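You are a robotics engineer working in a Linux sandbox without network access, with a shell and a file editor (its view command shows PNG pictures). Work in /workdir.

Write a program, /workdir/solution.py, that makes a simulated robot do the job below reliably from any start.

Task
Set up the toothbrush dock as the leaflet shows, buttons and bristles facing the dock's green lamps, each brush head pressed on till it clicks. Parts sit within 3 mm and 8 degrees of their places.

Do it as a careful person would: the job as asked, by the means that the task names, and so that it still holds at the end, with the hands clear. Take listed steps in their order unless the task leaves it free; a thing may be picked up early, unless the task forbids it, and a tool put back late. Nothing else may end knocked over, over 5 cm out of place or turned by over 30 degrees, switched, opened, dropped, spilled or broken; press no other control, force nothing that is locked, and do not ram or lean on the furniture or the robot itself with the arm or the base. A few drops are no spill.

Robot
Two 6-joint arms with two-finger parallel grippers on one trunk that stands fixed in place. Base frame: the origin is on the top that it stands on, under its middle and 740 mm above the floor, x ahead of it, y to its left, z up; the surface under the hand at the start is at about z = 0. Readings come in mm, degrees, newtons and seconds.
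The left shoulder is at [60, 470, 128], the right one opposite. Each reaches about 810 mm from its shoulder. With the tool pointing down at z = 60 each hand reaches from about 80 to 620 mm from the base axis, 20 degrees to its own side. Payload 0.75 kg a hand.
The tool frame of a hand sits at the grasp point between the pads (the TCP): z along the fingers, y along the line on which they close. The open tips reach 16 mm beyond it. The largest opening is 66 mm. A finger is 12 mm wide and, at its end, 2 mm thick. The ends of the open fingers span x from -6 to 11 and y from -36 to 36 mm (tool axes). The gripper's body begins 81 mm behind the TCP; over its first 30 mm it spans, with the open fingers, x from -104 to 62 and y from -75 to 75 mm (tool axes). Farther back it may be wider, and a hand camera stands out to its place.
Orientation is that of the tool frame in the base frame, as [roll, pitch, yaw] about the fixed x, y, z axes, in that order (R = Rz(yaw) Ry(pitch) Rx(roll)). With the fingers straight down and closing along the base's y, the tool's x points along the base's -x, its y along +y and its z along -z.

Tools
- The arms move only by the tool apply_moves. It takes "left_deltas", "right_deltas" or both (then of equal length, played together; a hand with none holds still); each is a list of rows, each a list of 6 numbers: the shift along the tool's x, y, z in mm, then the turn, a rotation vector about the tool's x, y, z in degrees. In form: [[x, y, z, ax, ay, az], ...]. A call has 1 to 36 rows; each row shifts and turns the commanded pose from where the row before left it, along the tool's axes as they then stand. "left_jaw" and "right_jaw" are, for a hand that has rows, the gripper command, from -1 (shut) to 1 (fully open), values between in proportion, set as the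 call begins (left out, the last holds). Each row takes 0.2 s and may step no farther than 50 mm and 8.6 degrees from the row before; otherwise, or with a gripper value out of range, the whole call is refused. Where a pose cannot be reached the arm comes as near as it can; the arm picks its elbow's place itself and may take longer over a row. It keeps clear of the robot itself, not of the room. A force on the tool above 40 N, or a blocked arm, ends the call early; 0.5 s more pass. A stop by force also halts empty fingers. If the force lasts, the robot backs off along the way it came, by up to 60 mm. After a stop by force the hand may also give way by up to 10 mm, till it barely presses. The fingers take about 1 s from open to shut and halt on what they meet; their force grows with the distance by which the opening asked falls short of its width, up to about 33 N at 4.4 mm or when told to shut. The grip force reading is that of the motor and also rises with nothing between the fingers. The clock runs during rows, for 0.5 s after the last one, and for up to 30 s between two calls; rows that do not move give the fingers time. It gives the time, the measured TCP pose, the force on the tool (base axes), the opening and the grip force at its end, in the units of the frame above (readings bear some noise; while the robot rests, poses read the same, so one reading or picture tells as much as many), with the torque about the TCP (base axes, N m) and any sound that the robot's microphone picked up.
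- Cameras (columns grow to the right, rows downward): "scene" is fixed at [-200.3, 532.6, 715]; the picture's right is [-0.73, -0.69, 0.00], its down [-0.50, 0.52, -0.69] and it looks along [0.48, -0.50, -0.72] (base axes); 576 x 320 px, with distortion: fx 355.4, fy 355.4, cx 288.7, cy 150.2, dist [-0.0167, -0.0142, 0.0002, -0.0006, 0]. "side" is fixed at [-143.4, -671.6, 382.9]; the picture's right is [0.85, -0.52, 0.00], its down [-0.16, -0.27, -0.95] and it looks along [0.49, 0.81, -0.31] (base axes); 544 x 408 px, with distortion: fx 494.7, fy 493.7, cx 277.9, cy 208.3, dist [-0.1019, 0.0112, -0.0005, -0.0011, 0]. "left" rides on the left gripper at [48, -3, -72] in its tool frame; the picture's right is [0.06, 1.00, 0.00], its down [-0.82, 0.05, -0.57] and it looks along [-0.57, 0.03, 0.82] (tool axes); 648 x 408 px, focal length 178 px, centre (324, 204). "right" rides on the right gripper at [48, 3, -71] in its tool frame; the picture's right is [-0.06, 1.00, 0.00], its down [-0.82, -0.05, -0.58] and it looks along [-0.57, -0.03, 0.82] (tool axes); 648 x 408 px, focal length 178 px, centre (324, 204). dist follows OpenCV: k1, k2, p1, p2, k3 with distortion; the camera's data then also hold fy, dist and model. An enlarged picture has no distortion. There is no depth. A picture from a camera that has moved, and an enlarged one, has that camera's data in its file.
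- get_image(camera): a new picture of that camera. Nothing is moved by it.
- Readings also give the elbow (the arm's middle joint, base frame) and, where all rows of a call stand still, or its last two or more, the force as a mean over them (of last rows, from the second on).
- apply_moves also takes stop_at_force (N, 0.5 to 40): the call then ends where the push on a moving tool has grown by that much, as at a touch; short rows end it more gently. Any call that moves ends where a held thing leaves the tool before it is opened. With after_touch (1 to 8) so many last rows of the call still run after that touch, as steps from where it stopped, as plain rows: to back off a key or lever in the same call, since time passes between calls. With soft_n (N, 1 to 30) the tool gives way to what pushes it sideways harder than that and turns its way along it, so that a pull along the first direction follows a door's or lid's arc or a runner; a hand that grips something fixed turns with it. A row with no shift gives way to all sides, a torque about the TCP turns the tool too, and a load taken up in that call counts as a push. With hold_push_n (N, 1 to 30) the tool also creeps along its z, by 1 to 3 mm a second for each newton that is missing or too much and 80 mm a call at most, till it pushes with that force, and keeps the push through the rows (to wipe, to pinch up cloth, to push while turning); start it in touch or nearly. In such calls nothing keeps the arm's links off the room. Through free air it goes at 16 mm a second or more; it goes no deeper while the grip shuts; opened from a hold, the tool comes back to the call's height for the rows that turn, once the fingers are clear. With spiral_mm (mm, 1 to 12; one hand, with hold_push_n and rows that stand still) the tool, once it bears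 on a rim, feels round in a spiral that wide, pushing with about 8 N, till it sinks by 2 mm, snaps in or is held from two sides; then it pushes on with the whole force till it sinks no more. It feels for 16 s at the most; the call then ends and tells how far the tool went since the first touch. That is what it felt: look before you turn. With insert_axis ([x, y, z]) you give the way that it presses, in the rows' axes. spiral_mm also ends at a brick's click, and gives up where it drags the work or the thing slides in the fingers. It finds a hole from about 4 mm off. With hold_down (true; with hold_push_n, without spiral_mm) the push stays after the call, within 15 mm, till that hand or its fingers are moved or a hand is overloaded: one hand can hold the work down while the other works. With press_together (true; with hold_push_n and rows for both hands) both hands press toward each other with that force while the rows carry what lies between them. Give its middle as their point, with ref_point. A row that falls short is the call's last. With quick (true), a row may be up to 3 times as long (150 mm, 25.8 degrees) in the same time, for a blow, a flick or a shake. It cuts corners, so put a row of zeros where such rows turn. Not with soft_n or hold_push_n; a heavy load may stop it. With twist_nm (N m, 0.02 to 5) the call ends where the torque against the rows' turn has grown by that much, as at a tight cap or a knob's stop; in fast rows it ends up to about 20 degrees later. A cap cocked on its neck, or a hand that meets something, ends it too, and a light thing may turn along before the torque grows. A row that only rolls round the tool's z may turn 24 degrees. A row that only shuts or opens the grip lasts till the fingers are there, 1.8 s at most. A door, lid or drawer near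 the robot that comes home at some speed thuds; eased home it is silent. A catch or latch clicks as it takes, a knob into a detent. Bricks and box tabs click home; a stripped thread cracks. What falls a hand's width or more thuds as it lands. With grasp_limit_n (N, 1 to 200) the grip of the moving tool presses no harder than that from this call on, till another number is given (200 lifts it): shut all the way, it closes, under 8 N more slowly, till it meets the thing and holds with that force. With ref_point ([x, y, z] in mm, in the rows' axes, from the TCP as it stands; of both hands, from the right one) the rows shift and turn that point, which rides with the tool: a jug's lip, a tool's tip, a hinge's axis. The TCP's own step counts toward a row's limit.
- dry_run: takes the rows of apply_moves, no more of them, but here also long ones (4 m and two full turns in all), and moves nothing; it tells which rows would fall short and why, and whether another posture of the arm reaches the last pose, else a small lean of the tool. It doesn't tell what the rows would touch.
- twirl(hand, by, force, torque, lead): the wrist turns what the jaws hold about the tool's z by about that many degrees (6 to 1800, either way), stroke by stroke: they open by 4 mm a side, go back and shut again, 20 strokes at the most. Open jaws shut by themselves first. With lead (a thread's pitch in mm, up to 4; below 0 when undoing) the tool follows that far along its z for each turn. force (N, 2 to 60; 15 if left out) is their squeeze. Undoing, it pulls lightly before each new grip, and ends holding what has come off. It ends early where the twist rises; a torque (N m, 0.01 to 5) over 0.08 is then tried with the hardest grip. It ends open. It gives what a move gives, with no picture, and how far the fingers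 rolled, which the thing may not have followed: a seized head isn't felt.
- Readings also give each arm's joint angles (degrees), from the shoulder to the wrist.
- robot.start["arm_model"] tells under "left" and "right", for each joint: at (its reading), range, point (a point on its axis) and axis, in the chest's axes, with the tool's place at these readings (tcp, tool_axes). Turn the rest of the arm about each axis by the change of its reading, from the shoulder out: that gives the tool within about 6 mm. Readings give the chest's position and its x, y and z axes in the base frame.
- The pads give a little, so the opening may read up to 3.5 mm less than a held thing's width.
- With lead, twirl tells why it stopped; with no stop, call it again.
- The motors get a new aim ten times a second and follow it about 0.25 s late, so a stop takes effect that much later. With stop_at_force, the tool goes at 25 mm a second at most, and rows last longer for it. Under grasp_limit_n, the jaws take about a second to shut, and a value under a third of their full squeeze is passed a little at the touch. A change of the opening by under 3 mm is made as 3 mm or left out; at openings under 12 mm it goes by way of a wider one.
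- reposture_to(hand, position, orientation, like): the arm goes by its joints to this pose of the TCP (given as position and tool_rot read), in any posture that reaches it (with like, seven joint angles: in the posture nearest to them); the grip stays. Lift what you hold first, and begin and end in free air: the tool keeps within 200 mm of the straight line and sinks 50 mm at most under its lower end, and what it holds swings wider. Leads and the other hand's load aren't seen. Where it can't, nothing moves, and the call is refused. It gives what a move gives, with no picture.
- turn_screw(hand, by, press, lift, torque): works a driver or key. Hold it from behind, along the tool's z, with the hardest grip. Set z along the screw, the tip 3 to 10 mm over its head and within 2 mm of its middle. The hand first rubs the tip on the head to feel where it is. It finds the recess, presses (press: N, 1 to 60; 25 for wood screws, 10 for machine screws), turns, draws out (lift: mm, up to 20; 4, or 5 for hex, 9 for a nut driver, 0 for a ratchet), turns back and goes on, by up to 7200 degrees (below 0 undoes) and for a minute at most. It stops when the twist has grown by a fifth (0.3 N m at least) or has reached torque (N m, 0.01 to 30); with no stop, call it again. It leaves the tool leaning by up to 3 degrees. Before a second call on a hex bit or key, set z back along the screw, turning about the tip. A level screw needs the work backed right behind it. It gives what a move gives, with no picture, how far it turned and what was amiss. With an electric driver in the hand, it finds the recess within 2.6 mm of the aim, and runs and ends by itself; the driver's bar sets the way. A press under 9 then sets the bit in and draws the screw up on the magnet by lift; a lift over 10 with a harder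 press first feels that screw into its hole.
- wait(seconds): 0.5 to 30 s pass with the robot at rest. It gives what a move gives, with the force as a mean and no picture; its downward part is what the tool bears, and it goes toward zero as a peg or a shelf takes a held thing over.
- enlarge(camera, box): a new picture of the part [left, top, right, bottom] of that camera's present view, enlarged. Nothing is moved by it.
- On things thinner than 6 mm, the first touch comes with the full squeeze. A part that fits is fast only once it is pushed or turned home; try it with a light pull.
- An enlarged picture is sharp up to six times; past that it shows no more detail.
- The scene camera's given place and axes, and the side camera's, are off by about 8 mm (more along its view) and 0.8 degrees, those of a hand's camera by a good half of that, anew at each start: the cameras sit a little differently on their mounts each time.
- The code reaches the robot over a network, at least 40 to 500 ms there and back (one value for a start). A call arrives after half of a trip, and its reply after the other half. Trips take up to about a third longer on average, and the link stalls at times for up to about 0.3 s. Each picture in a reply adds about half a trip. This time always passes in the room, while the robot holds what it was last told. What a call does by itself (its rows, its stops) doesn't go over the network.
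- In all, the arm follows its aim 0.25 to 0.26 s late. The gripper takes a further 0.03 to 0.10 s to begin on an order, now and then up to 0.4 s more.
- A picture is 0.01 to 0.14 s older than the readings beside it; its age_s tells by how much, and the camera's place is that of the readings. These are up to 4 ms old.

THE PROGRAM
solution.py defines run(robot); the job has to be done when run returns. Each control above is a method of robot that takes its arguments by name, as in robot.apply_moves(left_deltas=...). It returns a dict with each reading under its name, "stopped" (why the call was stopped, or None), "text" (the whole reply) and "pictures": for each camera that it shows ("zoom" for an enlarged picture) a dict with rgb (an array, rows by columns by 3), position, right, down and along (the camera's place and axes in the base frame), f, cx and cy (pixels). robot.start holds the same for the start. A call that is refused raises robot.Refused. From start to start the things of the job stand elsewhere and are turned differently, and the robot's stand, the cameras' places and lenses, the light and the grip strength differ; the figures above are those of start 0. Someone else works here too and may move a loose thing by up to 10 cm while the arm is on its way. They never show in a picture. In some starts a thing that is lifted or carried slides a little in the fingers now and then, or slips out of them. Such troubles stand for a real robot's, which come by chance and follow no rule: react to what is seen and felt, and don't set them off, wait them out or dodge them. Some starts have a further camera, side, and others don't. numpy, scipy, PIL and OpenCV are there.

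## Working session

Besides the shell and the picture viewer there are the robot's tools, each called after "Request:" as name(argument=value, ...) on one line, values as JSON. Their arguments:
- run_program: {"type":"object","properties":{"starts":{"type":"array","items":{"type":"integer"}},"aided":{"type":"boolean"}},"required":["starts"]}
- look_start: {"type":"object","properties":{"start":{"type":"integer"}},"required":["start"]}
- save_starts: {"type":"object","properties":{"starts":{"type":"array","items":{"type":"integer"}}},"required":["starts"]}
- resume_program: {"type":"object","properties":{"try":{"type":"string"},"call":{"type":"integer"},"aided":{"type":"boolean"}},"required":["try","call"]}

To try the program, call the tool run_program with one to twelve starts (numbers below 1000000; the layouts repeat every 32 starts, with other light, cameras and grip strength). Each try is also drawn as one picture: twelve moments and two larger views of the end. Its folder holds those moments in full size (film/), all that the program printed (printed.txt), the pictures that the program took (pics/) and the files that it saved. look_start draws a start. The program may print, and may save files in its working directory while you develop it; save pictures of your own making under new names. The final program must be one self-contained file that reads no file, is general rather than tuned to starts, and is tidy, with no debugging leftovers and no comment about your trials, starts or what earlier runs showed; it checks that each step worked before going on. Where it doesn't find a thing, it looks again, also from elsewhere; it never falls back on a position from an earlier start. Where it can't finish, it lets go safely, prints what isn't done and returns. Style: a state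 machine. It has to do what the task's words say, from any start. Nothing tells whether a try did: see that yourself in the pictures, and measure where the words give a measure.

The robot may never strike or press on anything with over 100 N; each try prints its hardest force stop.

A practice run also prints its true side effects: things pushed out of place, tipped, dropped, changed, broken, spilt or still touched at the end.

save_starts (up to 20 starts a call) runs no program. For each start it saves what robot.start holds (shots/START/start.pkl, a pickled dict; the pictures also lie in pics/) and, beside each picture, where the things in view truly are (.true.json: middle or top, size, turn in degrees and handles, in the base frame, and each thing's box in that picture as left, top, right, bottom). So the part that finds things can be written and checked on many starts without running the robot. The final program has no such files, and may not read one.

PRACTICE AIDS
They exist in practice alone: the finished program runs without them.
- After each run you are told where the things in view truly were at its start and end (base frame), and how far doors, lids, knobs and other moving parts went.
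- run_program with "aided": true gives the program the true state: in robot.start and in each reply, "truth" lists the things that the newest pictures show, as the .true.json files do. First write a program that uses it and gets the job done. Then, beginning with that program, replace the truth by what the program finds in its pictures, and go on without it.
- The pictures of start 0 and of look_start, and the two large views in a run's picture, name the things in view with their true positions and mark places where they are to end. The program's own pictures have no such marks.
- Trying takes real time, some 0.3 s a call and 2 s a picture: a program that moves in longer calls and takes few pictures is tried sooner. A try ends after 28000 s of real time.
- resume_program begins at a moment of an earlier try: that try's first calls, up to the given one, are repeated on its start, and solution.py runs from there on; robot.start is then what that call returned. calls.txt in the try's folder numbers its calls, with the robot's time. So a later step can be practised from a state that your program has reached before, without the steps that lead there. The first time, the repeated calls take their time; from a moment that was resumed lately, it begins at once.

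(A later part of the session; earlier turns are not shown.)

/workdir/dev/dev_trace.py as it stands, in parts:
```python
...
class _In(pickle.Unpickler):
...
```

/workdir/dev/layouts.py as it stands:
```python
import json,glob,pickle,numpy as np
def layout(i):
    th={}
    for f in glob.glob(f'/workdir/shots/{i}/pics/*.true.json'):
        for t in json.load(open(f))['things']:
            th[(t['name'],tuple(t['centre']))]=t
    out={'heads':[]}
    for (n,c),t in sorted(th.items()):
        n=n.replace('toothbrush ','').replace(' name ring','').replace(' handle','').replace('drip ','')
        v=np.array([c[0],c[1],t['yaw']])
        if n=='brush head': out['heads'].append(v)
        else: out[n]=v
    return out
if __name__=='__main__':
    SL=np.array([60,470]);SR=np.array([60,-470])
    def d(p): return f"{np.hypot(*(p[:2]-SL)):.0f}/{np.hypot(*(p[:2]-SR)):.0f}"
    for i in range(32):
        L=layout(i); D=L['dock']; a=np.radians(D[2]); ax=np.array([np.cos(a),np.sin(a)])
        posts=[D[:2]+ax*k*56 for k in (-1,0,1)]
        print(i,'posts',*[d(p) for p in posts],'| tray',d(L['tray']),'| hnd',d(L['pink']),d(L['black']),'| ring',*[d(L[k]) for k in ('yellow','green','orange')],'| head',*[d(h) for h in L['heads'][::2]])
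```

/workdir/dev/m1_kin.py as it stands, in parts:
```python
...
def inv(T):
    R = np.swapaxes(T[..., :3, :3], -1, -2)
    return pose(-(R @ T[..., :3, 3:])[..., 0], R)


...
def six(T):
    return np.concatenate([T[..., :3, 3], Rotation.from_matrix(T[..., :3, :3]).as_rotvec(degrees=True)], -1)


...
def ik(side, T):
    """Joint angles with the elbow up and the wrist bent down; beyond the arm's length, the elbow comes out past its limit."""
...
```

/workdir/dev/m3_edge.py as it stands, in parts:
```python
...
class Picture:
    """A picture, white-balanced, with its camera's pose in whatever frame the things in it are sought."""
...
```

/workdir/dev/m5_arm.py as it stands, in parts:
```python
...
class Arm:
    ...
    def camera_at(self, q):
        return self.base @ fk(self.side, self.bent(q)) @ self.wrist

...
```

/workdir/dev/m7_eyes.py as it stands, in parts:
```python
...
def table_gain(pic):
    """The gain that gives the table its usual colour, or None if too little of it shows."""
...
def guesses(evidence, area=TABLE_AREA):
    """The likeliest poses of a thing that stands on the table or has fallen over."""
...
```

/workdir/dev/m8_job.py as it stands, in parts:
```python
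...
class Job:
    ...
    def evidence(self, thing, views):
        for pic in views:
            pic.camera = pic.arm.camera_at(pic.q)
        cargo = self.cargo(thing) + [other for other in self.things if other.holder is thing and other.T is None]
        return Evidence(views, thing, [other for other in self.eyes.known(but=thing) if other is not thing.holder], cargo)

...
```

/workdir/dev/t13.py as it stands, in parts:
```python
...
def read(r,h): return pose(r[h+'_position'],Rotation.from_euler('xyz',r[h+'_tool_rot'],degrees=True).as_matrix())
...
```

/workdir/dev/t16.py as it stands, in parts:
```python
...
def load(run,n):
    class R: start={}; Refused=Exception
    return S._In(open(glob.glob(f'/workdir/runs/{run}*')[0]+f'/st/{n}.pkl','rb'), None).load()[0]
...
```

View /tmp/a.png

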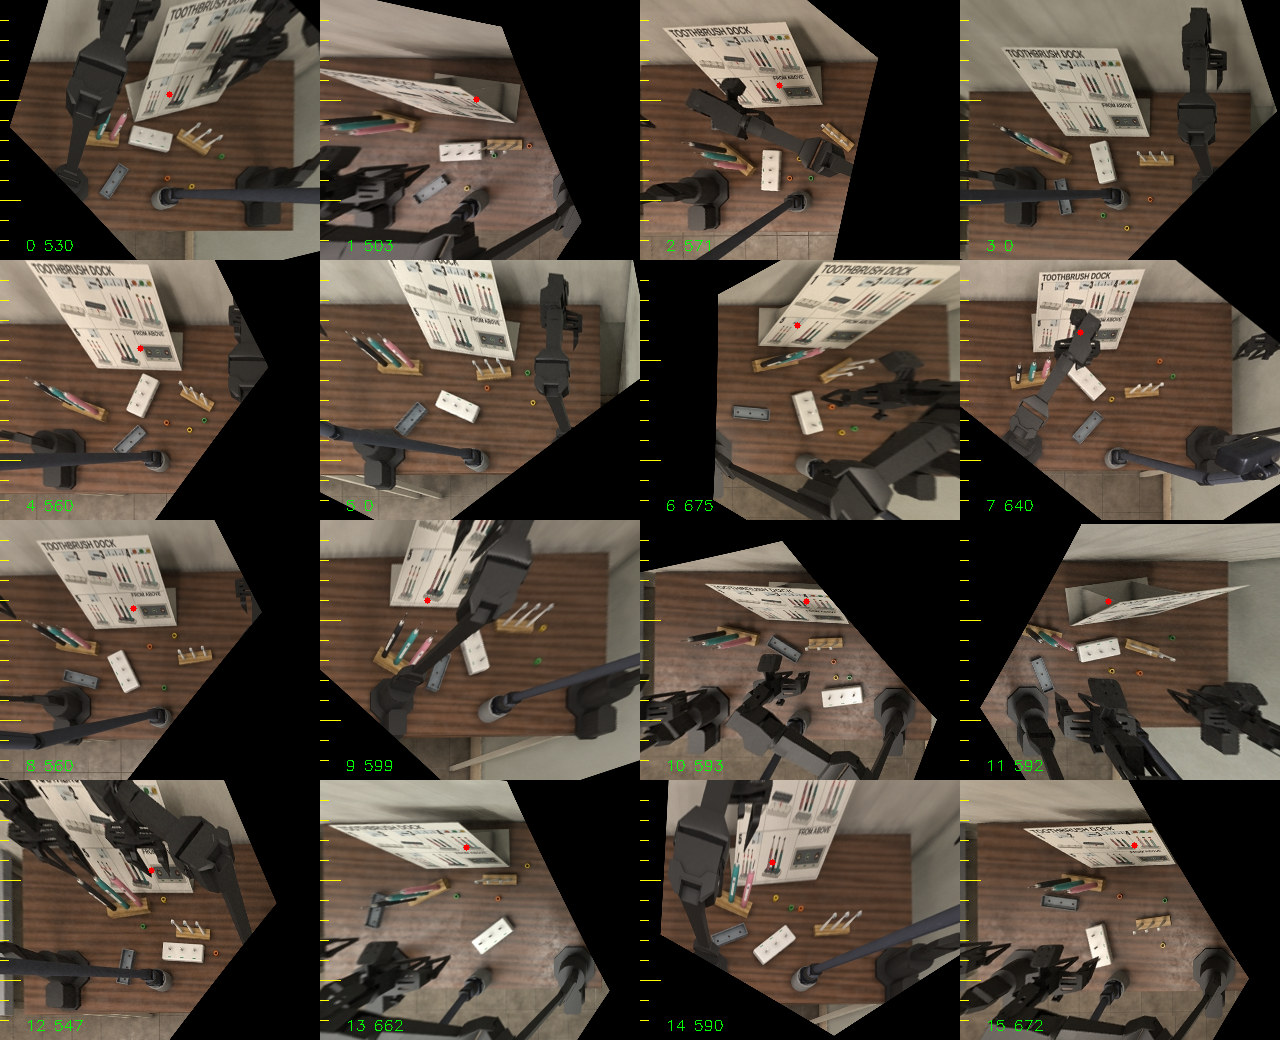

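```bash
cd /workdir/dev && cat m7_eyes.py
```

```text
from m6_space import *  # BUILD-DROP
# ---------------------------------------------------------------- finding and measuring things

TABLE_COLOUR = np.array([82.4, 63.2, 50.7])   # as it looks where white is neutral
TABLE_AREA = ((-210, 660), (-500, 620))
CLEAR_ROWS = 150                              # the fingers hide what lies below this row of a hand's picture
PANEL, FLANKS = (np.array([(side * x, y, z) for side in (-1, 1) for z in (58, 66, 74, 82, 90, 108)]) for x, y in ((3.5, -14.6), (8.8, -10.8)))
PANEL_TURNS = np.arange(-180.0, 180.0, 3.0)
LAMPS = np.array([(k * POST_PITCH + x, -31, DOCK_TOP) for k in (-1, 0, 1) for x in (-4, 0, 4)], float)
BLUR = {"leaflet": 40.0, "dock": 6.0}          # by which a white thing's place in a picture is in doubt
FLAT_KINDS = ("dock", "holder", "tray")
LEAST_SHARE = {"dock": 0.6, "tray": 0.55, "holder": 0.45, "leaflet": 0.3, "handle": 0.5, "ring": 0.6, "head": 0.66}


def table_gain(pic):
    """The gain that gives the table its usual colour, or None if too little of it shows."""
    x, y = mesh(np.arange(-60, 560, 8), np.arange(-420, 460, 8))
    uv = pic.project(np.column_stack([x, y, 0 * x]))
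    uv = uv[pic.holds(uv)].astype(int)
    r, g, b = pic.raw[uv[:, 1], uv[:, 0]].T
    brown = (r > 1.12 * g) & (r > 1.3 * b) & (r > 30)
    return TABLE_COLOUR / np.median([r[brown], g[brown], b[brown]], 1) if brown.sum() > 150 else None


def silhouette(pic, corners):
    """The pixels covered by the hull of some points."""
    mask = np.zeros(pic.raw.shape[:2], np.uint8)
    local = carry(inv(pic.camera), corners)
    pairs = (local[:, None] + np.linspace(0, 1, 9)[:, None, None, None] * (local[None] - local[:, None])).reshape(-1, 3)
    ahead = local if local[:, 2].min() > 8 else pairs[pairs[:, 2] > 8]
    if len(ahead) > 2:
        uv = np.clip(pic.centre + pic.f * ahead[:, :2] / ahead[:, 2:], -5000, 5000)
        cv2.fillConvexPoly(mask, cv2.convexHull(uv.round().astype(np.int32)), 1)
    return mask > 0


def open_view(pic, things, rods):
    """The pixels that show neither the fingers nor one of these things and rods."""
    hulls = [carry(pic.arm.tool_at(pic.q), finger_hull(pic.opening, side)) for side in (-1, 1)]
    for thing in things:
        grown = thing.shape.corners[:, None] + box_corners([BLUR.get(thing.kind, 0.0)] * 3, 0)
        hulls.append(carry(thing.T, grown.reshape(-1, 3) if thing.kind in BLUR else thing.shape.corners))
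    hulls += [np.vstack([end + around(r, (-20, 20), 10) for end in (a, b)]) for a, b, r in rods]
    hidden = np.any([silhouette(pic, hull) for hull in hulls], 0)
    return cv2.dilate(hidden.astype(np.uint8), np.ones((3, 3), np.uint8)) == 0


class Evidence:
    """Where in some pictures the colour of a thing shows."""

    def __init__(self, pics, thing, known=(), cargo=()):
        self.thing, self.maps = thing, []
        self.floors = [other for other in known if other.kind in FLAT_KINDS and thing.fell_at is not None]
        hiding = [other for other in known if other not in self.floors or other.stuff == thing.stuff or other.stuff == SLATE and thing.stuff == BLACK]
        for pic in pics:
            like = cv2.blur(search_likeness(pic.rgb, thing.stuff), (2, 2))
            seen = open_view(pic, hiding, pic.robot_rods if thing.stuff in (BLACK, SLATE) else ())
            for tray in (floor for floor in self.floors if floor.kind == "tray" and thing.stuff == WHITE):
                seen |= silhouette(pic, carry(tray.T, tray.inner)) & open_view(pic, [other for other in hiding if other.kind != "dock"], ())
            if any(piece.kind == "tray" for piece in cargo):
                like = np.maximum(like, search_likeness(pic.rgb, SLATE))
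            for stuff in {piece.stuff for piece in cargo}:
                seen &= search_likeness(pic.rgb, stuff) < np.maximum(like, 0.5)
            self.maps.append((pic, np.pad(like * seen, 1), np.pad(seen, 1)))

    def _sample(self, points):
        for pic, like, seen in self.maps:
            u, v = np.moveaxis(np.clip(pic.project(points) + 1.5, 0, pic.size + 1).astype(int), -1, 0)
            yield like[v, u], seen[v, u]

    def scores(self, poses):
        """Each picture's vote on each pose: up to 0.6 where colour fills the thing and ends with it, 0 where nothing shows."""
        inner = [(like - 0.4 * seen).mean(-1) for like, seen in self._sample(carry(poses, self.thing.inner))]
        outer = [like.mean(-1) for like, _ in self._sample(carry(poses, self.thing.outer))]
        return np.array(inner) - 0.6 * np.array(outer)

    def best(self, poses, count=3, apart=35.0):
        """The likeliest of these poses, well apart from each other, with their scores."""
        found = []
        if len(poses):
            scores = np.concatenate([self.scores(poses[k:k + 4000]).sum(0) for k in range(0, len(poses), 4000)])
            middles = carry(poses, self.thing.middle[None])[:, 0]
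            while len(found) < count and scores.max() > 0.08:
                k = scores.argmax()
                found.append((float(scores[k]), poses[k]))
                scores[np.linalg.norm(middles - middles[k], axis=1) < apart] = -1
        return found

    def spread_over(self, rest, area, step, yaws):
        """Poses all over an area, in one way of resting, where the thing's colour shows at all."""
        x, y = mesh(np.arange(*area[0], step), np.arange(*area[1], step))
        spots, middle = np.column_stack([x, y, 0 * x]), carry(rest, self.thing.inner).mean(0)
        nearby = (spots + np.outer(self.ground(spots) + middle[2], UP))[:, None] + around(0.3 * self.thing.size[1], [0], 4)
        shows = np.max([like.mean(-1) for like, _ in self._sample(nearby)], 0)
        rows = np.argsort(-shows)[:min((shows > 0.3).sum(), 60000 // len(yaws))]
        turns = pose(R=spin(2, np.asarray(yaws, float))) @ shifted(rest, middle * (-1, -1, 0))
        poses = shifted(turns[None], spots[rows, None]).reshape(-1, 4, 4)
        return self.rested(poses) if self.floors and len(poses) else poses

    def ground(self, points):
        """The height of what lies beneath these points."""
        heights, slack = np.zeros(points.shape[:-1]), 10.0 if self.thing.kind == "tray" else 3.0
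        for floor in self.floors:
            local = carry(inv(floor.T), points)[..., :2]
            tops = [((np.abs(local) < floor.size[:2] / 2).all(-1), TRAY_FLOOR if floor.kind == "tray" else floor.size[2])]
            tops += [((np.abs(local - place[:2, 3]) < np.maximum(half[:2], slack)).all(-1), place[2, 3] + half[2]) for place, half in floor.boxes]
            tops += [(np.linalg.norm(local - top[:2], axis=-1) < radius + slack, top[2] + radius) for _, top, radius in floor.rods]
            heights = np.maximum(heights, np.max([over * (floor.T[2, 3] + height) for over, height in tops], 0))
        return heights

    def rested(self, poses):
        """Poses on the table, raised and tilted so that the thing lies as low as it can on what is beneath it."""
        points = carry(poses, self.thing.inner)
        middles, heights = points.mean(1), self.ground(points)
        rises, slopes = heights.max(1), np.zeros((len(poses), 2))
        rows = np.flatnonzero(np.ptp(heights, axis=1) > 0)
        heights, levers = heights[rows], (points - middles[:, None])[rows, :, :2]
        for slope in np.column_stack(mesh(*[np.linspace(-0.56, 0.56, 15)] * 2)):
            rise = (heights - levers @ slope).max(1) + 5 * slope @ slope
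            lower = rise < rises[rows]
            rises[rows[lower]], slopes[rows[lower]] = rise[lower], slope
        x, y = np.degrees(np.arctan(slopes.T))
        return shifted(turned_about(poses, middles, spin(0, y) @ spin(1, -x)), np.outer(rises, UP))


def search_likeness(rgb, stuff):
    """Likeness in a picture whose brightness is known from the table."""
    top = rgb.max(-1)
    brightness = {WHITE: ramp(top, 105, 140), WOOD: ramp(top, 90, 115), SLATE: ramp(top, 45, 65) * ramp(top, 175, 145), BLACK: ramp(top, 80, 55)}
    return (likeness(rgb, stuff) * brightness.get(stuff, 1.0)).astype(np.float32)


def guesses(evidence, area=TABLE_AREA):
    """The likeliest poses of a thing that stands on the table or has fallen over."""
    thing, all_round = evidence.thing, np.arange(0, 360, 10)
    if thing.kind == "leaflet":
        x, y, yaw = mesh(np.arange(400, 760, 12), np.arange(-400, 500, 12), np.arange(-126, -52, 4))
        return evidence.best(pose(np.column_stack([x, y, 0 * x]), spin(2, yaw)), apart=70)
    if thing.kind in FLAT_KINDS:
        return evidence.best(evidence.spread_over(EYE, area, 7, np.arange(0, 180, 6)))
    lying = pose((0, 0, thing.size[0] / 2), spin(0, -90.0))
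    if thing.kind == "ring":
        on_edge = evidence.best(evidence.spread_over(lying, area, 3, all_round[:18]), 1) if thing.fell_at is not None else []
        return evidence.best(evidence.spread_over(EYE, area, 3, [0])) + on_edge
    return evidence.best(np.concatenate([evidence.spread_over(EYE, area, 4, [0]), evidence.spread_over(lying, area, 6, all_round)]), 4)


def loose_spread(T, across, yaw, up=0.5, lean=0.3):
    """Covariance, in a thing's axes, of a doubt that is given along and about the table's axes, at the thing's origin."""
    return moved_spread(pose(R=T[:3, :3].T), spread_of(across, across, up, lean, lean, yaw))


def levelled(thing, T, cov):
    """A prior pose and its covariance, with the height and lean put right for a thing that stands on something known."""
    if thing.level is None:
        return T, cov
    free = np.array([1, 1, 0, 0, 0, 1])
    return upright(*T[:2, 3], thing.level, yaw_of(T)), cov * np.outer(free, free) + spread_of(0.5, 0.5, 0.9, 0.6, 0.6, 0)


def spins(*angles):
    return pose(R=spin(2, np.array(angles, float)))


def spins_of(thing):
    """Turns about its axis from which to begin the fit of a thing that may have spun."""
    return spins(0, -14, 14, -30, 30, -50, 50) if thing.kind == "head" else spins(0)


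def panel_votes(pic, T, others):
    """For each turn of a handle: how well a white panel stands out from the flanks there, and whether it would be in full sight."""
    eye, poses = pic.camera[:3, 3], T @ pose(R=spin(2, PANEL_TURNS))
    points = np.stack([carry(poses, PANEL), carry(poses, FLANKS)])
    uv, local_eye = pic.project(points), carry(inv(poses), eye[None])
    to_panel, to_flank = unit(local_eye - PANEL), unit(local_eye - FLANKS)
    flat = unit(to_panel[..., :2])
    seen = (to_panel[..., 1] < -0.05) & ((to_flank * unit(FLANKS * (1, 1, 0))).sum(-1) > 0.05) & pic.holds(uv).all(0)
    seen &= np.abs(PANEL[:, 0] * flat[..., 1] - PANEL[:, 1] * flat[..., 0]) < 12
    for shape, place in others:
        hidden = shape.blocks(carry(inv(place), eye), carry(inv(place), points.reshape(-1, 3)), 2.5)
        seen &= ~hidden.reshape(points.shape[:-1]).any(0)
    a, b = pic.colours(uv[0]), pic.colours(uv[1])
    white = ramp(saturation(a), 0.24, 0.12) * ramp(a.min(-1), 55, 95)
    edge = np.maximum(ramp(np.log((a.min(-1) + 5) / (b.min(-1) + 5)), 0.15, 0.45), ramp(saturation(b) - saturation(a), 0.08, 0.2))
    votes = (white * edge * seen).sum(1) / np.maximum(seen.sum(1), 8)
    return gaussian_filter1d(votes, 1.5, mode="wrap"), seen.sum(1) >= 6


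def better(near, far):
    """The fit near the expected pose, unless the one from a wider search is clearly better; it takes more to believe in a spin."""
    if not (near and far):
        return near or far
    spun = abs(yaw_of(inv(near.T) @ far.T)) > 8
    return far if far.merit > near.merit + (0.08 if spun else 0.04) else near


class Eyes:
    def __init__(self, robot, arms, things):
        self.robot, self.things = robot, things
        self.calibration, self.dice = Calibration(arms), np.random.default_rng(0)
        self.lens = {arm.side: Picture(robot.start["pictures"][arm.side]) for arm in arms}
        self.gain = {side: table_gain(lens) for side, lens in self.lens.items()}

    def known(self, but=None):
        return [thing for thing in self.things if thing.T is not None and thing is not but]

    def picture(self, arm, points=None, pad=6.0):
        """The whole view of a hand's camera, or the part of it that holds these points."""
        if points is None:
            reply = self.robot.get_image(camera=arm.side)
        else:
            lens = self.lens[arm.side]
            lens.camera = arm.camera_at(arm.q)
            uv = np.clip(lens.project(points), 0, lens.size)
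            size = lens.size * np.clip(((np.ptp(uv, axis=0) + 2 * pad) / lens.size).max(), 1 / 6, 1)
            corner = np.clip((uv.min(0) + uv.max(0) - size) / 2, 0, lens.size - size)
            reply = self.robot.enlarge(camera=arm.side, box=[float(v) for v in (*corner, *(corner + size))])
        arm.listen(reply)
        pic = Picture(reply["pictures"][arm.side if points is None else "zoom"])
        pic.arm, pic.opening, pic.q = arm, arm.opening, arm.posture_in(pic)
        pic.camera = arm.camera_at(pic.q)
        pic.robot_rods = [rod for other in self.calibration.arms for rod in arm_rods(other)[:3 if other is arm else 5]]
        gain = table_gain(pic) if points is None else None
        self.gain[arm.side] = self.gain[arm.side] if gain is None else gain
        if self.gain[arm.side] is not None:
            pic.rgb = pic.raw * self.gain[arm.side].astype(np.float32)
        if arm.load:
            arm.load.put(arm.tool_at(pic.q) @ arm.in_hand)
        return pic

    def in_the_way(self, eye, thing, T):
        """The shapes and poses of things that may stand between an eye and this thing."""
        sight, found = carry(T, thing.middle) - eye, []
        placed = [(other, other.T) for other in self.known(but=thing)]
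        if thing.T is None and thing.was is not None:
            placed += [(other, T @ inv(thing.was) @ other.was) for other in self.things if other.rests_on is thing and other.T is None]
        for other, place in placed:
            offset = carry(place, other.middle) - eye
            gap = np.linalg.norm(offset - sight * np.clip(offset @ sight / (sight @ sight), 0, 1))
            if gap < (np.linalg.norm(other.size) + np.linalg.norm(thing.size)) / 2 and other not in thing.riders:
                found.append((other.shape, place))
        return found

    def hiding(self, pic, thing, T):
        return self.in_the_way(pic.camera[:3, 3], thing, T) + [(finger_cover(pic.opening), pic.arm.tool_at(pic.q))]

    def shows(self, arm, q, thing, focus=None):
        """How many points of a thing's outline the camera would see from a posture, past the fingers and their load."""
        lens, tool = self.lens[arm.side], arm.tool_at(q)
        lens.camera = arm.camera_at(q)
        others = [(shape, T) for shape, T in self.in_the_way(lens.camera[:3, 3], thing, thing.T) if shape is not arm.load.shape]
        uv = sight_lines(lens, thing.whole(thing.T, lens.camera), thing.T, others + [(arm.load.shape, tool @ arm.in_hand), (finger_cover(arm.opening), tool)])[0]
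        box = lens.project(carry(thing.T, thing.shape.corners if focus is None else focus))
        return int(((uv > box.min(0)) & (uv < box.max(0))).all(1).sum())

    def fit(self, pic, thing, T, cov, starts=(EYE,), expected=False):
        """The best fit of a thing's outline from one or more starts, or None; less of it need show just where it is expected."""
        others = self.hiding(pic, thing, T)
        fit = best_fit([pic], thing.whole(T, pic.camera), [(T @ start, moved_spread(pose(R=start[:3, :3].T), cov)) for start in starts], others)
        trace_fit([pic], thing, T, cov, others, fit, starts)  # DEV
        near = expected and np.linalg.norm(carry(fit.T, thing.middle) - carry(T, thing.middle)) < (6.0 if fit.share > 0.9 else 3.0)
        share, count = (min(LEAST_SHARE[thing.kind], 0.42 if thing.kind == "handle" else 0.48), 20) if near else (LEAST_SHARE[thing.kind], 55 if thing.kind in ("dock", "tray") else 26)
        return fit if fit.share >= share and fit.count >= count else None

    def measure(self, arm, thing, cov, focus=None):
        """Whether a thing is about where it was last seen; if so, it takes the place at which this camera sees it."""
        pic = self.picture(arm, carry(thing.T, thing.shape.corners if focus is None else focus), 10.0)
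        T, cov = levelled(thing, thing.T, cov + self.calibration.doubt(arm, pic.q, thing.T, thing.mark, thing.last_view))
        fit = self.fit(pic, thing, T, cov, expected=True)
        if not fit or fit.share < (0.85 if thing.kind == "head" else 0.65):
            fit = better(fit, self.fit(pic, thing, *levelled(thing, T, 5 * cov), spins_of(thing)))
        if fit:
            thing.put(fit.T)
            thing.mark, thing.last_view = None, (arm, pic.q)
            if thing.kind == "handle":
                self.find_panel(pic, thing)
        return fit is not None

    def find_panel(self, pic, handle):
        """Turns a handle's pose to where its panel shows; if the panel is missing from where it should be, the front is unknown again."""
        votes, in_sight = panel_votes(pic, handle.T, self.hiding(pic, handle, handle.T) + [(rider.shape, rider.T) for rider in handle.riders])
        turn, ahead = PANEL_TURNS[votes.argmax()], np.abs(PANEL_TURNS) <= 12
        trace("panel", handle.name, handle.faced, votes.max(), turn, votes[ahead].max(), in_sight[ahead].all())  # DEV
        T = handle.T @ upright(0, 0, 0, turn)
        squarely = votes.max() > 0.42 and panel_faces(T, pic.camera)
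        if votes.max() > 0.42 and not handle.faced or squarely and (abs(turn) > 4 or not handle.sighted):
            handle.faced, handle.sighted = True, squarely
            fit = self.fit(pic, handle, T, spread_of(0.7, 0.7, 0.7, 0.4, 0.4, 4), spins(0, -7, 7), expected=True)
            handle.put(fit.T if fit else T)
        elif votes[ahead].max() < 0.15 and in_sight[ahead].all() and panel_faces(handle.T, pic.camera):
            handle.faced = handle.sighted = False

    def measure_load(self, arm):
        """Whether the part shows in the fingers; if so, the arm learns how it sits there, since it may have slid."""
        part = arm.load
        pad = pose(carry(inv(arm.in_hand), PAD), inv(arm.in_hand)[:3, :3])
        pic = self.picture(arm, carry(part.T, part.shape.corners), 14.0)
        fit = self.fit(pic, part, part.T, moved_spread(pad, spread_of(1.0, 0.5, 1.0, 0.7, 1.3, 1.3)), expected=True)
        slides = [pad @ step_of((0, 0, 0, 0, tilt, 0)) @ inv(pad) for tilt in (-13, 13)] + list(spins_of(part))
        fit = better(fit, self.fit(pic, part, part.T, moved_spread(pad, spread_of(4, 1, 4, 2, 6, 5)), slides))
        if fit:
            part.put(fit.T)
            arm.in_hand = inv(arm.tool_at(pic.q)) @ fit.T
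        return fit is not None

    def identify(self, arm, thing, T, cov, mark=None):
        """Fits a thing of which only the rough place is known; gives the fit, or None, and the picture."""
        cov = cov + self.calibration.doubt(arm, arm.q, T, mark)
        reach = 2.5 * np.sqrt(np.linalg.eigvalsh(cov[:3, :3]).max())
        pic = self.picture(arm, carry(T, thing.bounds(reach / 2)))
        places = [T]
        if reach > 10 and thing.kind != "leaflet":
            places.append(self._centred(pic, thing, T, reach))
            cov = cov * min(1.0, (25 / reach) ** 2) + loose_spread(T, 2, 2 * (thing.kind != "ring"), min(reach / 5, 8), min(reach / 25, 1.5))
        if lies(T):
            places.append(places[-1] @ turned_about(EYE, thing.inner.mean(0), spin(1, 180.0)))
        new_dock = thing.kind == "dock" and T is not thing.was
        turns = spins(*range(0, 360, 60 if thing.kind == "head" else 180 if new_dock else 360))
        fit = self.fit(pic, thing, T, cov + spread_of(0, 0, 0, 0, 0, 18 * (thing.kind == "head")), [inv(T) @ place @ turn for place in places for turn in turns])
        if fit and new_dock and likeness(pic.colours(pic.project(carry(fit.T, LAMPS))), LAMP).mean() < 0.25:
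            fit = None
        return fit, pic

    def _centred(self, pic, thing, T, reach):
        """The pose near T at which the thing's colour best fills its outline."""
        yaws = (-12, -8, -4, 0, 4, 8, 12) if thing.kind != "ring" and (thing.size[0] > 100 or lies(T)) else [0]
        x, y, yaw = mesh(*[np.linspace(-reach, reach, 21)] * 2, yaws)
        middle = carry(T, thing.middle)
        poses = shifted(turned_about(T, middle, spin(2, yaw)), np.column_stack([x, y, 0 * x]))
        scores = Evidence([pic], thing).scores(poses)[0]
        good = scores > scores.max() - 0.02
        return shifted(turned_about(T, middle, spin(2, yaw[good].mean())), (x[good].mean(), y[good].mean(), 0))

    def find_fingers(self, arm, pics):
        """Sets where the camera sits on the hand from pictures of the fingers."""
        place, cov, found = EYE, spread_of(4.5, 3, 4.8, 0.3, 0.3, 0.3), False
        for pic in pics:
            pic.camera = arm.mount
            fit = fit_pose([pic], finger_shape(pic.opening), place, cov, rounds=6)
            trace("fingers", arm.side, six(fit.T), fit.share)  # DEV
            if fit.share > 0.6:
                place, cov, found = fit.T, np.linalg.inv(np.linalg.inv(cov) + fit.info / 4), True
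        arm.eye = inv(place) @ arm.mount
        arm.set_errors(arm.errors)
        return found

    def viewpoints(self, space, thing, T, facing=None, unlike=()):
        """Joint angles from which an arm sees the whole thing, the best first; the more they differ from some, the better."""
        arm, lens, dice = space.arm, self.lens[space.arm.side], self.dice
        middle, count = carry(T, thing.middle), 5000
        places = np.column_stack([middle[:2] + dice.normal(size=(count, 2)) * 170 + (0 if facing is None else 70 * facing[:2]), dice.uniform(np.clip(space.floor + 45, 120, 325), 350, count)])
        turns = tool_down(dice.uniform(-180, 180, count), dice.uniform(-28, 32, count)) @ spin(0, dice.uniform(-12, 12, count))
        if facing is not None:
            x, y = (places[::2] - middle).T[:2]
            turns[::2] = tool_down(np.degrees(np.arctan2(y, x)), dice.uniform(-35, 45, len(x)))
        q = arm.joints_for(pose(places, turns))
        q = q[(joint_room(q) > 5) & (np.abs(places[:, 1]) < 540)]
        cameras = arm.camera_at(q)
        local = carry(inv(cameras), carry(T, thing.inner if thing.kind == "leaflet" else thing.bounds(10)))
        uv = lens.centre + lens.f * local[..., :2] / np.maximum(local[..., 2:], 1)
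        between_fingers = (np.abs(uv[..., 0] - lens.centre[0]) < 45) & (uv[..., 1] > 8) & (uv[..., 1] < 340) & (facing is not None)
        outside = (((uv < (60, 8)) | (uv > (lens.size[0] - 60, CLEAR_ROWS))).any(-1) & ~between_fingers).mean(-1)
        sight = cameras[:, :3, 3] - middle
        slope = unit(sight)[:, 2]
        cost = 12 * outside + np.linalg.norm(sight, axis=1) / 130 + 4 * ramp(slope, 0.75, 0.35) + np.linalg.norm((q - arm.goal) * JOINT_COST, axis=1) / 130
        if facing is not None:
            cost -= 25 * np.minimum(unit(sight) @ facing, 0.36) + 3 * np.minimum(unit(sight[:, :2]) @ facing[:2], 0.9)
        if len(unlike):
            cost -= np.minimum(np.linalg.norm((q[:, None] - np.array(unlike)) * (1, 1, 1, 1.5, 1.5, 0.5), axis=2).min(1) / 25, 4.5)
        rows = np.argsort(cost)
        rows = rows[outside[rows] < (0.55 if thing.kind == "leaflet" else 0.3)][:200]
        if len(rows):
            room = space.gaps(q[rows], FULL_OPENING)
            cost[rows] += np.where(room.min(1) > 22, 3 * ramp(room[:, 1:].min(1), 45, 22), np.inf)
            rows = rows[np.argsort(cost[rows])[:min(25, np.isfinite(cost[rows]).sum())]]
        points = carry(T, thing.inner) + 2 * UP
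        for row in rows:
            eye = cameras[row, :3, 3]
            hidden = np.zeros(len(points), bool)
            for shape, place in self.in_the_way(eye, thing, T):
                hidden |= shape.blocks(carry(inv(place), eye), carry(inv(place), points), 0.0)
            cost[row] += 6 * hidden.mean()
        return q[rows[np.argsort(cost[rows])]]


def load_balls(arm):
    """Balls that fill what the hand holds, in the tool's frame."""
    if not arm.load:
        return np.zeros((0, 4))
    return np.vstack([np.column_stack([carry(arm.in_hand @ offset, piece.balls[:, :3]), piece.balls[:, 3]]) for piece, offset in arm.load.pieces])
```

```bash
cd /workdir/dev && cat t16.py; ls /workdir/runs/036_start49/pics | head -20 | tr '\n' ' '; cat /workdir/runs/036_start49/pics/$(ls /workdir/runs/036_start49/pics | grep json | sed -n 8p) | head -c 600; cat > t62.py <<'E'
from layouts import layout
import numpy as np
for i in range(32):
    L=layout(i)
    if 'leaflet' not in L: print(i,'-'); continue
    l=L['leaflet']; a=np.radians(l[2]); w=l[0]+210*abs(np.cos(a))+96*abs(np.sin(a))
    far=max([(v[0],k) for k,v in L.items() if k not in('heads','leaflet')]+[(h[0],'head') for h in L['heads']])
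    print(i,l,'wall>=',round(w),'gap',round(w-far[0]),far[1],'dock',round(l[0]-L['dock'][0]),end=' | ')
E
python3 t62.py
```

```text
import sys, importlib.util, numpy as np
spec=importlib.util.spec_from_file_location('sol','/workdir/solution.py'); S=importlib.util.module_from_spec(spec); sys.modules['sol']=S
import os; os.chdir('/tmp'); spec.loader.exec_module(S)
import glob
def load(run,n):
    class R: start={}; Refused=Exception
    return S._In(open(glob.glob(f'/workdir/runs/{run}*')[0]+f'/st/{n}.pkl','rb'), None).load()[0]
if __name__=='__main__':
  for n in (62,84,102,124):
    job=load('018',n); a=job.arms[1]; q=a.q
    sh,el,wr=S.link_points(a,q); b=S.hand_balls(66); P=S.carry(a.tool,b[:,:3])
    g=[S.Space._to_rod(P[None,k:k+1],b[k:k+1,3],sh,el,0)[0] for k in range(len(P))]
    print(n,q.round(),sh.round(),el.round(),wr.round(),a.tool[:3,3].round(),min(g),b[np.argmin(g)], job.space(a).gaps(q[None],66)[0,:3])
000_left.json 000_left.png 000_right.json 000_right.png 000_scene.json 000_scene.png 000_side.json 000_side.png 007_left.json 007_left.png 010_zoom.json 010_zoom.png 013_zoom.json 013_zoom.png 017_right.json 017_right.png 019_zoom.json 019_zoom.png 022_zoom.json 022_zoom.png {"position": [240.3, -226.7, 389.6], "right": [0.0551, 0.9985, -0.006], "down": [0.8167, -0.0416, 0.5756], "along": [0.5745, -0.0367, -0.8177], "f": 178.4, "cx": 324.0, "cy": 204.0, "age_s": 0.015}0 [530. -45. -76.] wall>= 674 gap 365 head dock 235 | 1 [503.  17. -97.] wall>= 624 gap 218 black dock 257 | 2 [571. 102. -88.] wall>= 674 gap 283 tray dock 417 | 3 -
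4 [560.  96. -91.] wall>= 660 gap 321 head dock 236 | 5 -
6 [675.  14. -92.] wall>= 778 gap 266 pink dock 419 | 7 [640. 200. -88.] wall>= 743 gap 253 orange dock 251 | 8 [560. 135. -88.] wall>= 663 gap 246 yellow dock 326 | 9 [599. 264. -93.] wall>= 706 gap 257 orange dock 319 | 10 [593. -34. -93.] wall>= 700 gap 261 black dock 466 | 11 [592.  57. -82.] wall>= 716 gap 263 black dock 238 | 12 [547.  44. -91.] wall>= 647 gap 235 yellow dock 408 | 13 [662.  67. -89.] wall>= 762 gap 187 yellow dock 436 | 14 [590. 138. -85.] wall>= 704 gap 289 yellow dock 417 | 15 [672. -70. -88.] wall>= 775 gap 267 black dock 486 | 16 [ 671. -139.  -91.] wall>= 771 gap 254 head dock 166 | 17 [472.  92. -91.] wall>= 572 gap 273 pink dock 362 | 18 [537.  17. -91.] wall>= 637 gap 270 pink dock 315 | 19 [676. -20. -89.] wall>= 776 gap 267 head dock 449 | 20 -
21 [514. 100. -90.] wall>= 610 gap 253 black dock 222 | 22 [607.  88. -96.] wall>= 724 gap 282 yellow dock 482 | 23 [621.  18. -81.] wall>= 749 gap 239 head dock 385 | 24 [655. 156. -83.] wall>= 776 gap 278 orange dock 356 | 25 [550. 158. -90.] wall>= 646 gap 237 green dock 384 | 26 [584.  62. -92.] wall>= 687 gap 233 pink dock 240 | 27 [498.  39. -82.] wall>= 622 gap 251 black dock 261 | 28 [660.  38. -87.] wall>= 767 gap 276 pink dock 388 | 29 [559. 123. -86.] wall>= 669 gap 272 yellow dock 217 | 30 [653. 132. -91.] wall>= 753 gap 165 orange dock 473 | 31 [606. 153. -94.] wall>= 716 gap 252 orange dock 264 | 
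```

```bash
cd /workdir/dev && grep -n "class Picture" -A28 m3_edge.py m2_shape.py | cut -c1-190; cat > t63.py <<'E'
from t16 import *
import json,cv2,re,time
from layouts import layout
np.set_printoptions(precision=0,suppress=True)
for d in sorted(glob.glob('/workdir/runs/03[2456]_*')):
    run=d.split('/')[-1]; lay=int(run.split('start')[1])%32
    log=open(d+'/log.txt').read(); n=int(re.search(r'\[(\d+) t\d+\] STATE SURVEY',log)[1])
    try: job=S._In(open(f'{d}/st/{n}.pkl','rb'),None).load()[0]
    except Exception as e: print(run,e); continue
    views=[]
    for f in sorted(glob.glob(d+'/pics/*.json')):
        m=re.match(r'(\d+)_(left|right)\.json',f.split('/')[-1])
        if not m or int(m[1])<=n or len(views)>=6 or int(m[1])>n+16: continue
        j=json.load(open(f)); j['rgb']=cv2.imread(f[:-4]+'png')[...,::-1]
        pic=S.Picture(j); arm=job.arms[m[2]=='right']; pic.arm,pic.opening=arm,66; pic.q=S.ik(arm.side,pic.given@S.inv(arm.mount)); pic.camera=arm.camera_at(pic.q); pic.robot_rods=[]
        g=S.table_gain(pic); pic.rgb=pic.raw*(g if g is not None else 1); views.append(pic)
    if not views: continue
    t=time.time(); G=S.guesses(job.evidence(job.leaflet,views))
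    print(run,len(views),layout(lay).get('leaflet'),[(round(s,2),S.six(T)[[0,1,5]].round().tolist()) for s,T in G[:2]],round(time.time()-t,1))
E
python3 t63.py
```

```text
m3_edge.py:12:class Picture:
m3_edge.py-13-    """A picture, white-balanced, with its camera's pose in whatever frame the things in it are sought."""
m3_edge.py-14-
m3_edge.py-15-    def __init__(self, data):
m3_edge.py-16-        self.rgb = self.raw = np.asarray(data["rgb"], np.float32)
m3_edge.py-17-        self.f, self.centre = float(data["f"]), np.array([data["cx"], data["cy"]]) - 0.5
m3_edge.py-18-        self.size = np.array(self.raw.shape[1::-1])
m3_edge.py-19-        u, _, vt = np.linalg.svd(np.column_stack([data["right"], data["down"], data["along"]]))
m3_edge.py-20-        self.given = pose(data["position"], u @ vt)
m3_edge.py-21-        self.camera = self.given
m3_edge.py-22-        self.arm, self.q, self.opening = None, None, None   # the arm that took it, as it then stood
m3_edge.py-23-
m3_edge.py-24-    def project(self, points):
m3_edge.py-25-        c = carry(inv(self.camera), points)
m3_edge.py-26-        return self.centre + self.f * c[..., :2] / np.maximum(c[..., 2:], 1.0)
m3_edge.py-27-
m3_edge.py-28-    def rays(self, uv):
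m3_edge.py-29-        uv = (np.atleast_2d(uv) - self.centre) / self.f
m3_edge.py-30-        return unit(np.column_stack([uv, np.ones(len(uv))])) @ self.camera[:3, :3].T
m3_edge.py-31-
m3_edge.py-32-    def at_height(self, uv, z):
m3_edge.py-33-        d = self.rays(uv)
m3_edge.py-34-        return self.camera[:3, 3] + d * ((z - self.camera[2, 3]) / np.minimum(d[:, 2], -1e-3))[:, None]
m3_edge.py-35-
m3_edge.py-36-    def holds(self, uv, border=2):
m3_edge.py-37-        return ((uv > border) & (uv < self.size - 1 - border)).all(-1)
m3_edge.py-38-
m3_edge.py-39-    def colours(self, uv):
m3_edge.py-40-        uv = np.asarray(uv, np.float32)
032_start15 4 [672. -70. -88.] [(0.44, [688.0, -28.0, -126.0]), (0.43, [748.0, 20.0, -54.0])] 0.6
032_start16 4 [ 671. -139.  -91.] [(0.17, [664.0, -160.0, -94.0]), (0.09, [556.0, -64.0, -90.0])] 0.6
032_start20 3 None [(1.17, [676.0, 200.0, -90.0]), (0.98, [676.0, 284.0, -90.0])] 0.4
032_start21 3 [514. 100. -90.] [(1.01, [532.0, 116.0, -90.0]), (0.73, [532.0, 212.0, -94.0])] 0.4
032_start23 4 [621.  18. -81.] [(0.58, [628.0, 20.0, -82.0]), (0.52, [748.0, 44.0, -70.0])] 0.6
032_start24 3 [655. 156. -83.] [(0.85, [640.0, 152.0, -82.0]), (0.78, [748.0, 188.0, -74.0])] 0.4
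032_start25 4 [550. 158. -90.] [(1.13, [556.0, 176.0, -90.0]), (0.9, [556.0, 248.0, -94.0])] 0.6
032_start26 4 [584.  62. -92.] [(0.9, [604.0, 80.0, -94.0]), (0.56, [688.0, 128.0, -54.0])] 0.6
034_start21 3 [514. 100. -90.] [(1.01, [532.0, 116.0, -90.0]), (0.77, [592.0, 164.0, -54.0])] 0.4
034_start22 4 [607.  88. -96.] [(1.0, [640.0, 92.0, -94.0]), (0.84, [724.0, 152.0, -66.0])] 0.6
034_start25 4 [550. 158. -90.] [(1.13, [556.0, 152.0, -90.0]), (0.9, [556.0, 224.0, -90.0])] 0.6
034_start27 4 [498.  39. -82.] [(0.76, [496.0, 44.0, -86.0]), (0.42, [532.0, 140.0, -122.0])] 0.6
034_start28 4 [660.  38. -87.] [(0.75, [748.0, 104.0, -70.0]), (0.65, [664.0, 56.0, -86.0])] 0.5
034_start29 3 [559. 123. -86.] [(1.08, [580.0, 116.0, -86.0]), (0.97, [580.0, 188.0, -86.0])] 0.4
034_start30 3 [653. 132. -91.] [(0.8, [652.0, 140.0, -94.0]), (0.73, [724.0, 236.0, -90.0])] 0.4
034_start31 4 [606. 153. -94.] [(1.19, [616.0, 152.0, -94.0]), (0.94, [616.0, 236.0, -94.0])] 0.6
035_start21 3 [514. 100. -90.] [(1.02, [532.0, 116.0, -90.0]), (0.74, [532.0, 212.0, -94.0])] 0.4
035_start32 4 [530. -45. -76.] [(0.76, [532.0, -40.0, -78.0]), (0.46, [748.0, 356.0, -122.0])] 0.6
035_start33 4 [503.  17. -97.] [(1.08, [496.0, -4.0, -98.0]), (0.53, [736.0, 44.0, -78.0])] 0.5
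035_start34 3 [571. 102. -88.] [(0.93, [556.0, 92.0, -86.0]), (0.67, [556.0, 188.0, -86.0])] 0.4
035_start36 3 [560.  96. -91.] [(1.14, [580.0, 104.0, -94.0]), (0.81, [592.0, 200.0, -94.0])] 0.4
035_start37 4 None [(0.83, [640.0, 8.0, -98.0]), (0.64, [724.0, 56.0, -70.0])] 0.6
035_start38 4 [675.  14. -92.] [(0.6, [736.0, 8.0, -86.0]), (0.51, [664.0, 8.0, -94.0])] 0.6
035_start39 4 [640. 200. -88.] [(0.99, [652.0, 164.0, -90.0]), (0.92, [652.0, 236.0, -86.0])] 0.6
036_start35 3 None [(1.02, [424.0, 56.0, -94.0]), (0.73, [712.0, 260.0, -86.0])] 0.4
036_start40 4 [560. 135. -88.] [(0.99, [568.0, 140.0, -86.0]), (0.7, [664.0, 188.0, -66.0])] 0.6
036_start41 4 [599. 264. -93.] [(1.29, [592.0, 260.0, -94.0]), (0.85, [592.0, 188.0, -90.0])] 0.6
036_start42 4 [593. -34. -93.] [(0.71, [592.0, -76.0, -98.0]), (0.32, [652.0, -28.0, -74.0])] 0.6
036_start43 3 [592.  57. -82.] [(0.77, [640.0, 68.0, -78.0]), (0.7, [688.0, 128.0, -54.0])] 0.4
036_start44 4 [547.  44. -91.] [(0.58, [568.0, 56.0, -90.0]), (0.51, [748.0, 104.0, -74.0])] 0.6
036_start45 3 [662.  67. -89.] [(0.46, [676.0, 68.0, -90.0]), (0.36, [748.0, 128.0, -62.0])] 0.4
036_start49 3 [472.  92. -91.] [(1.12, [448.0, 80.0, -90.0]), (0.61, [448.0, 176.0, -90.0])] 0.4
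```

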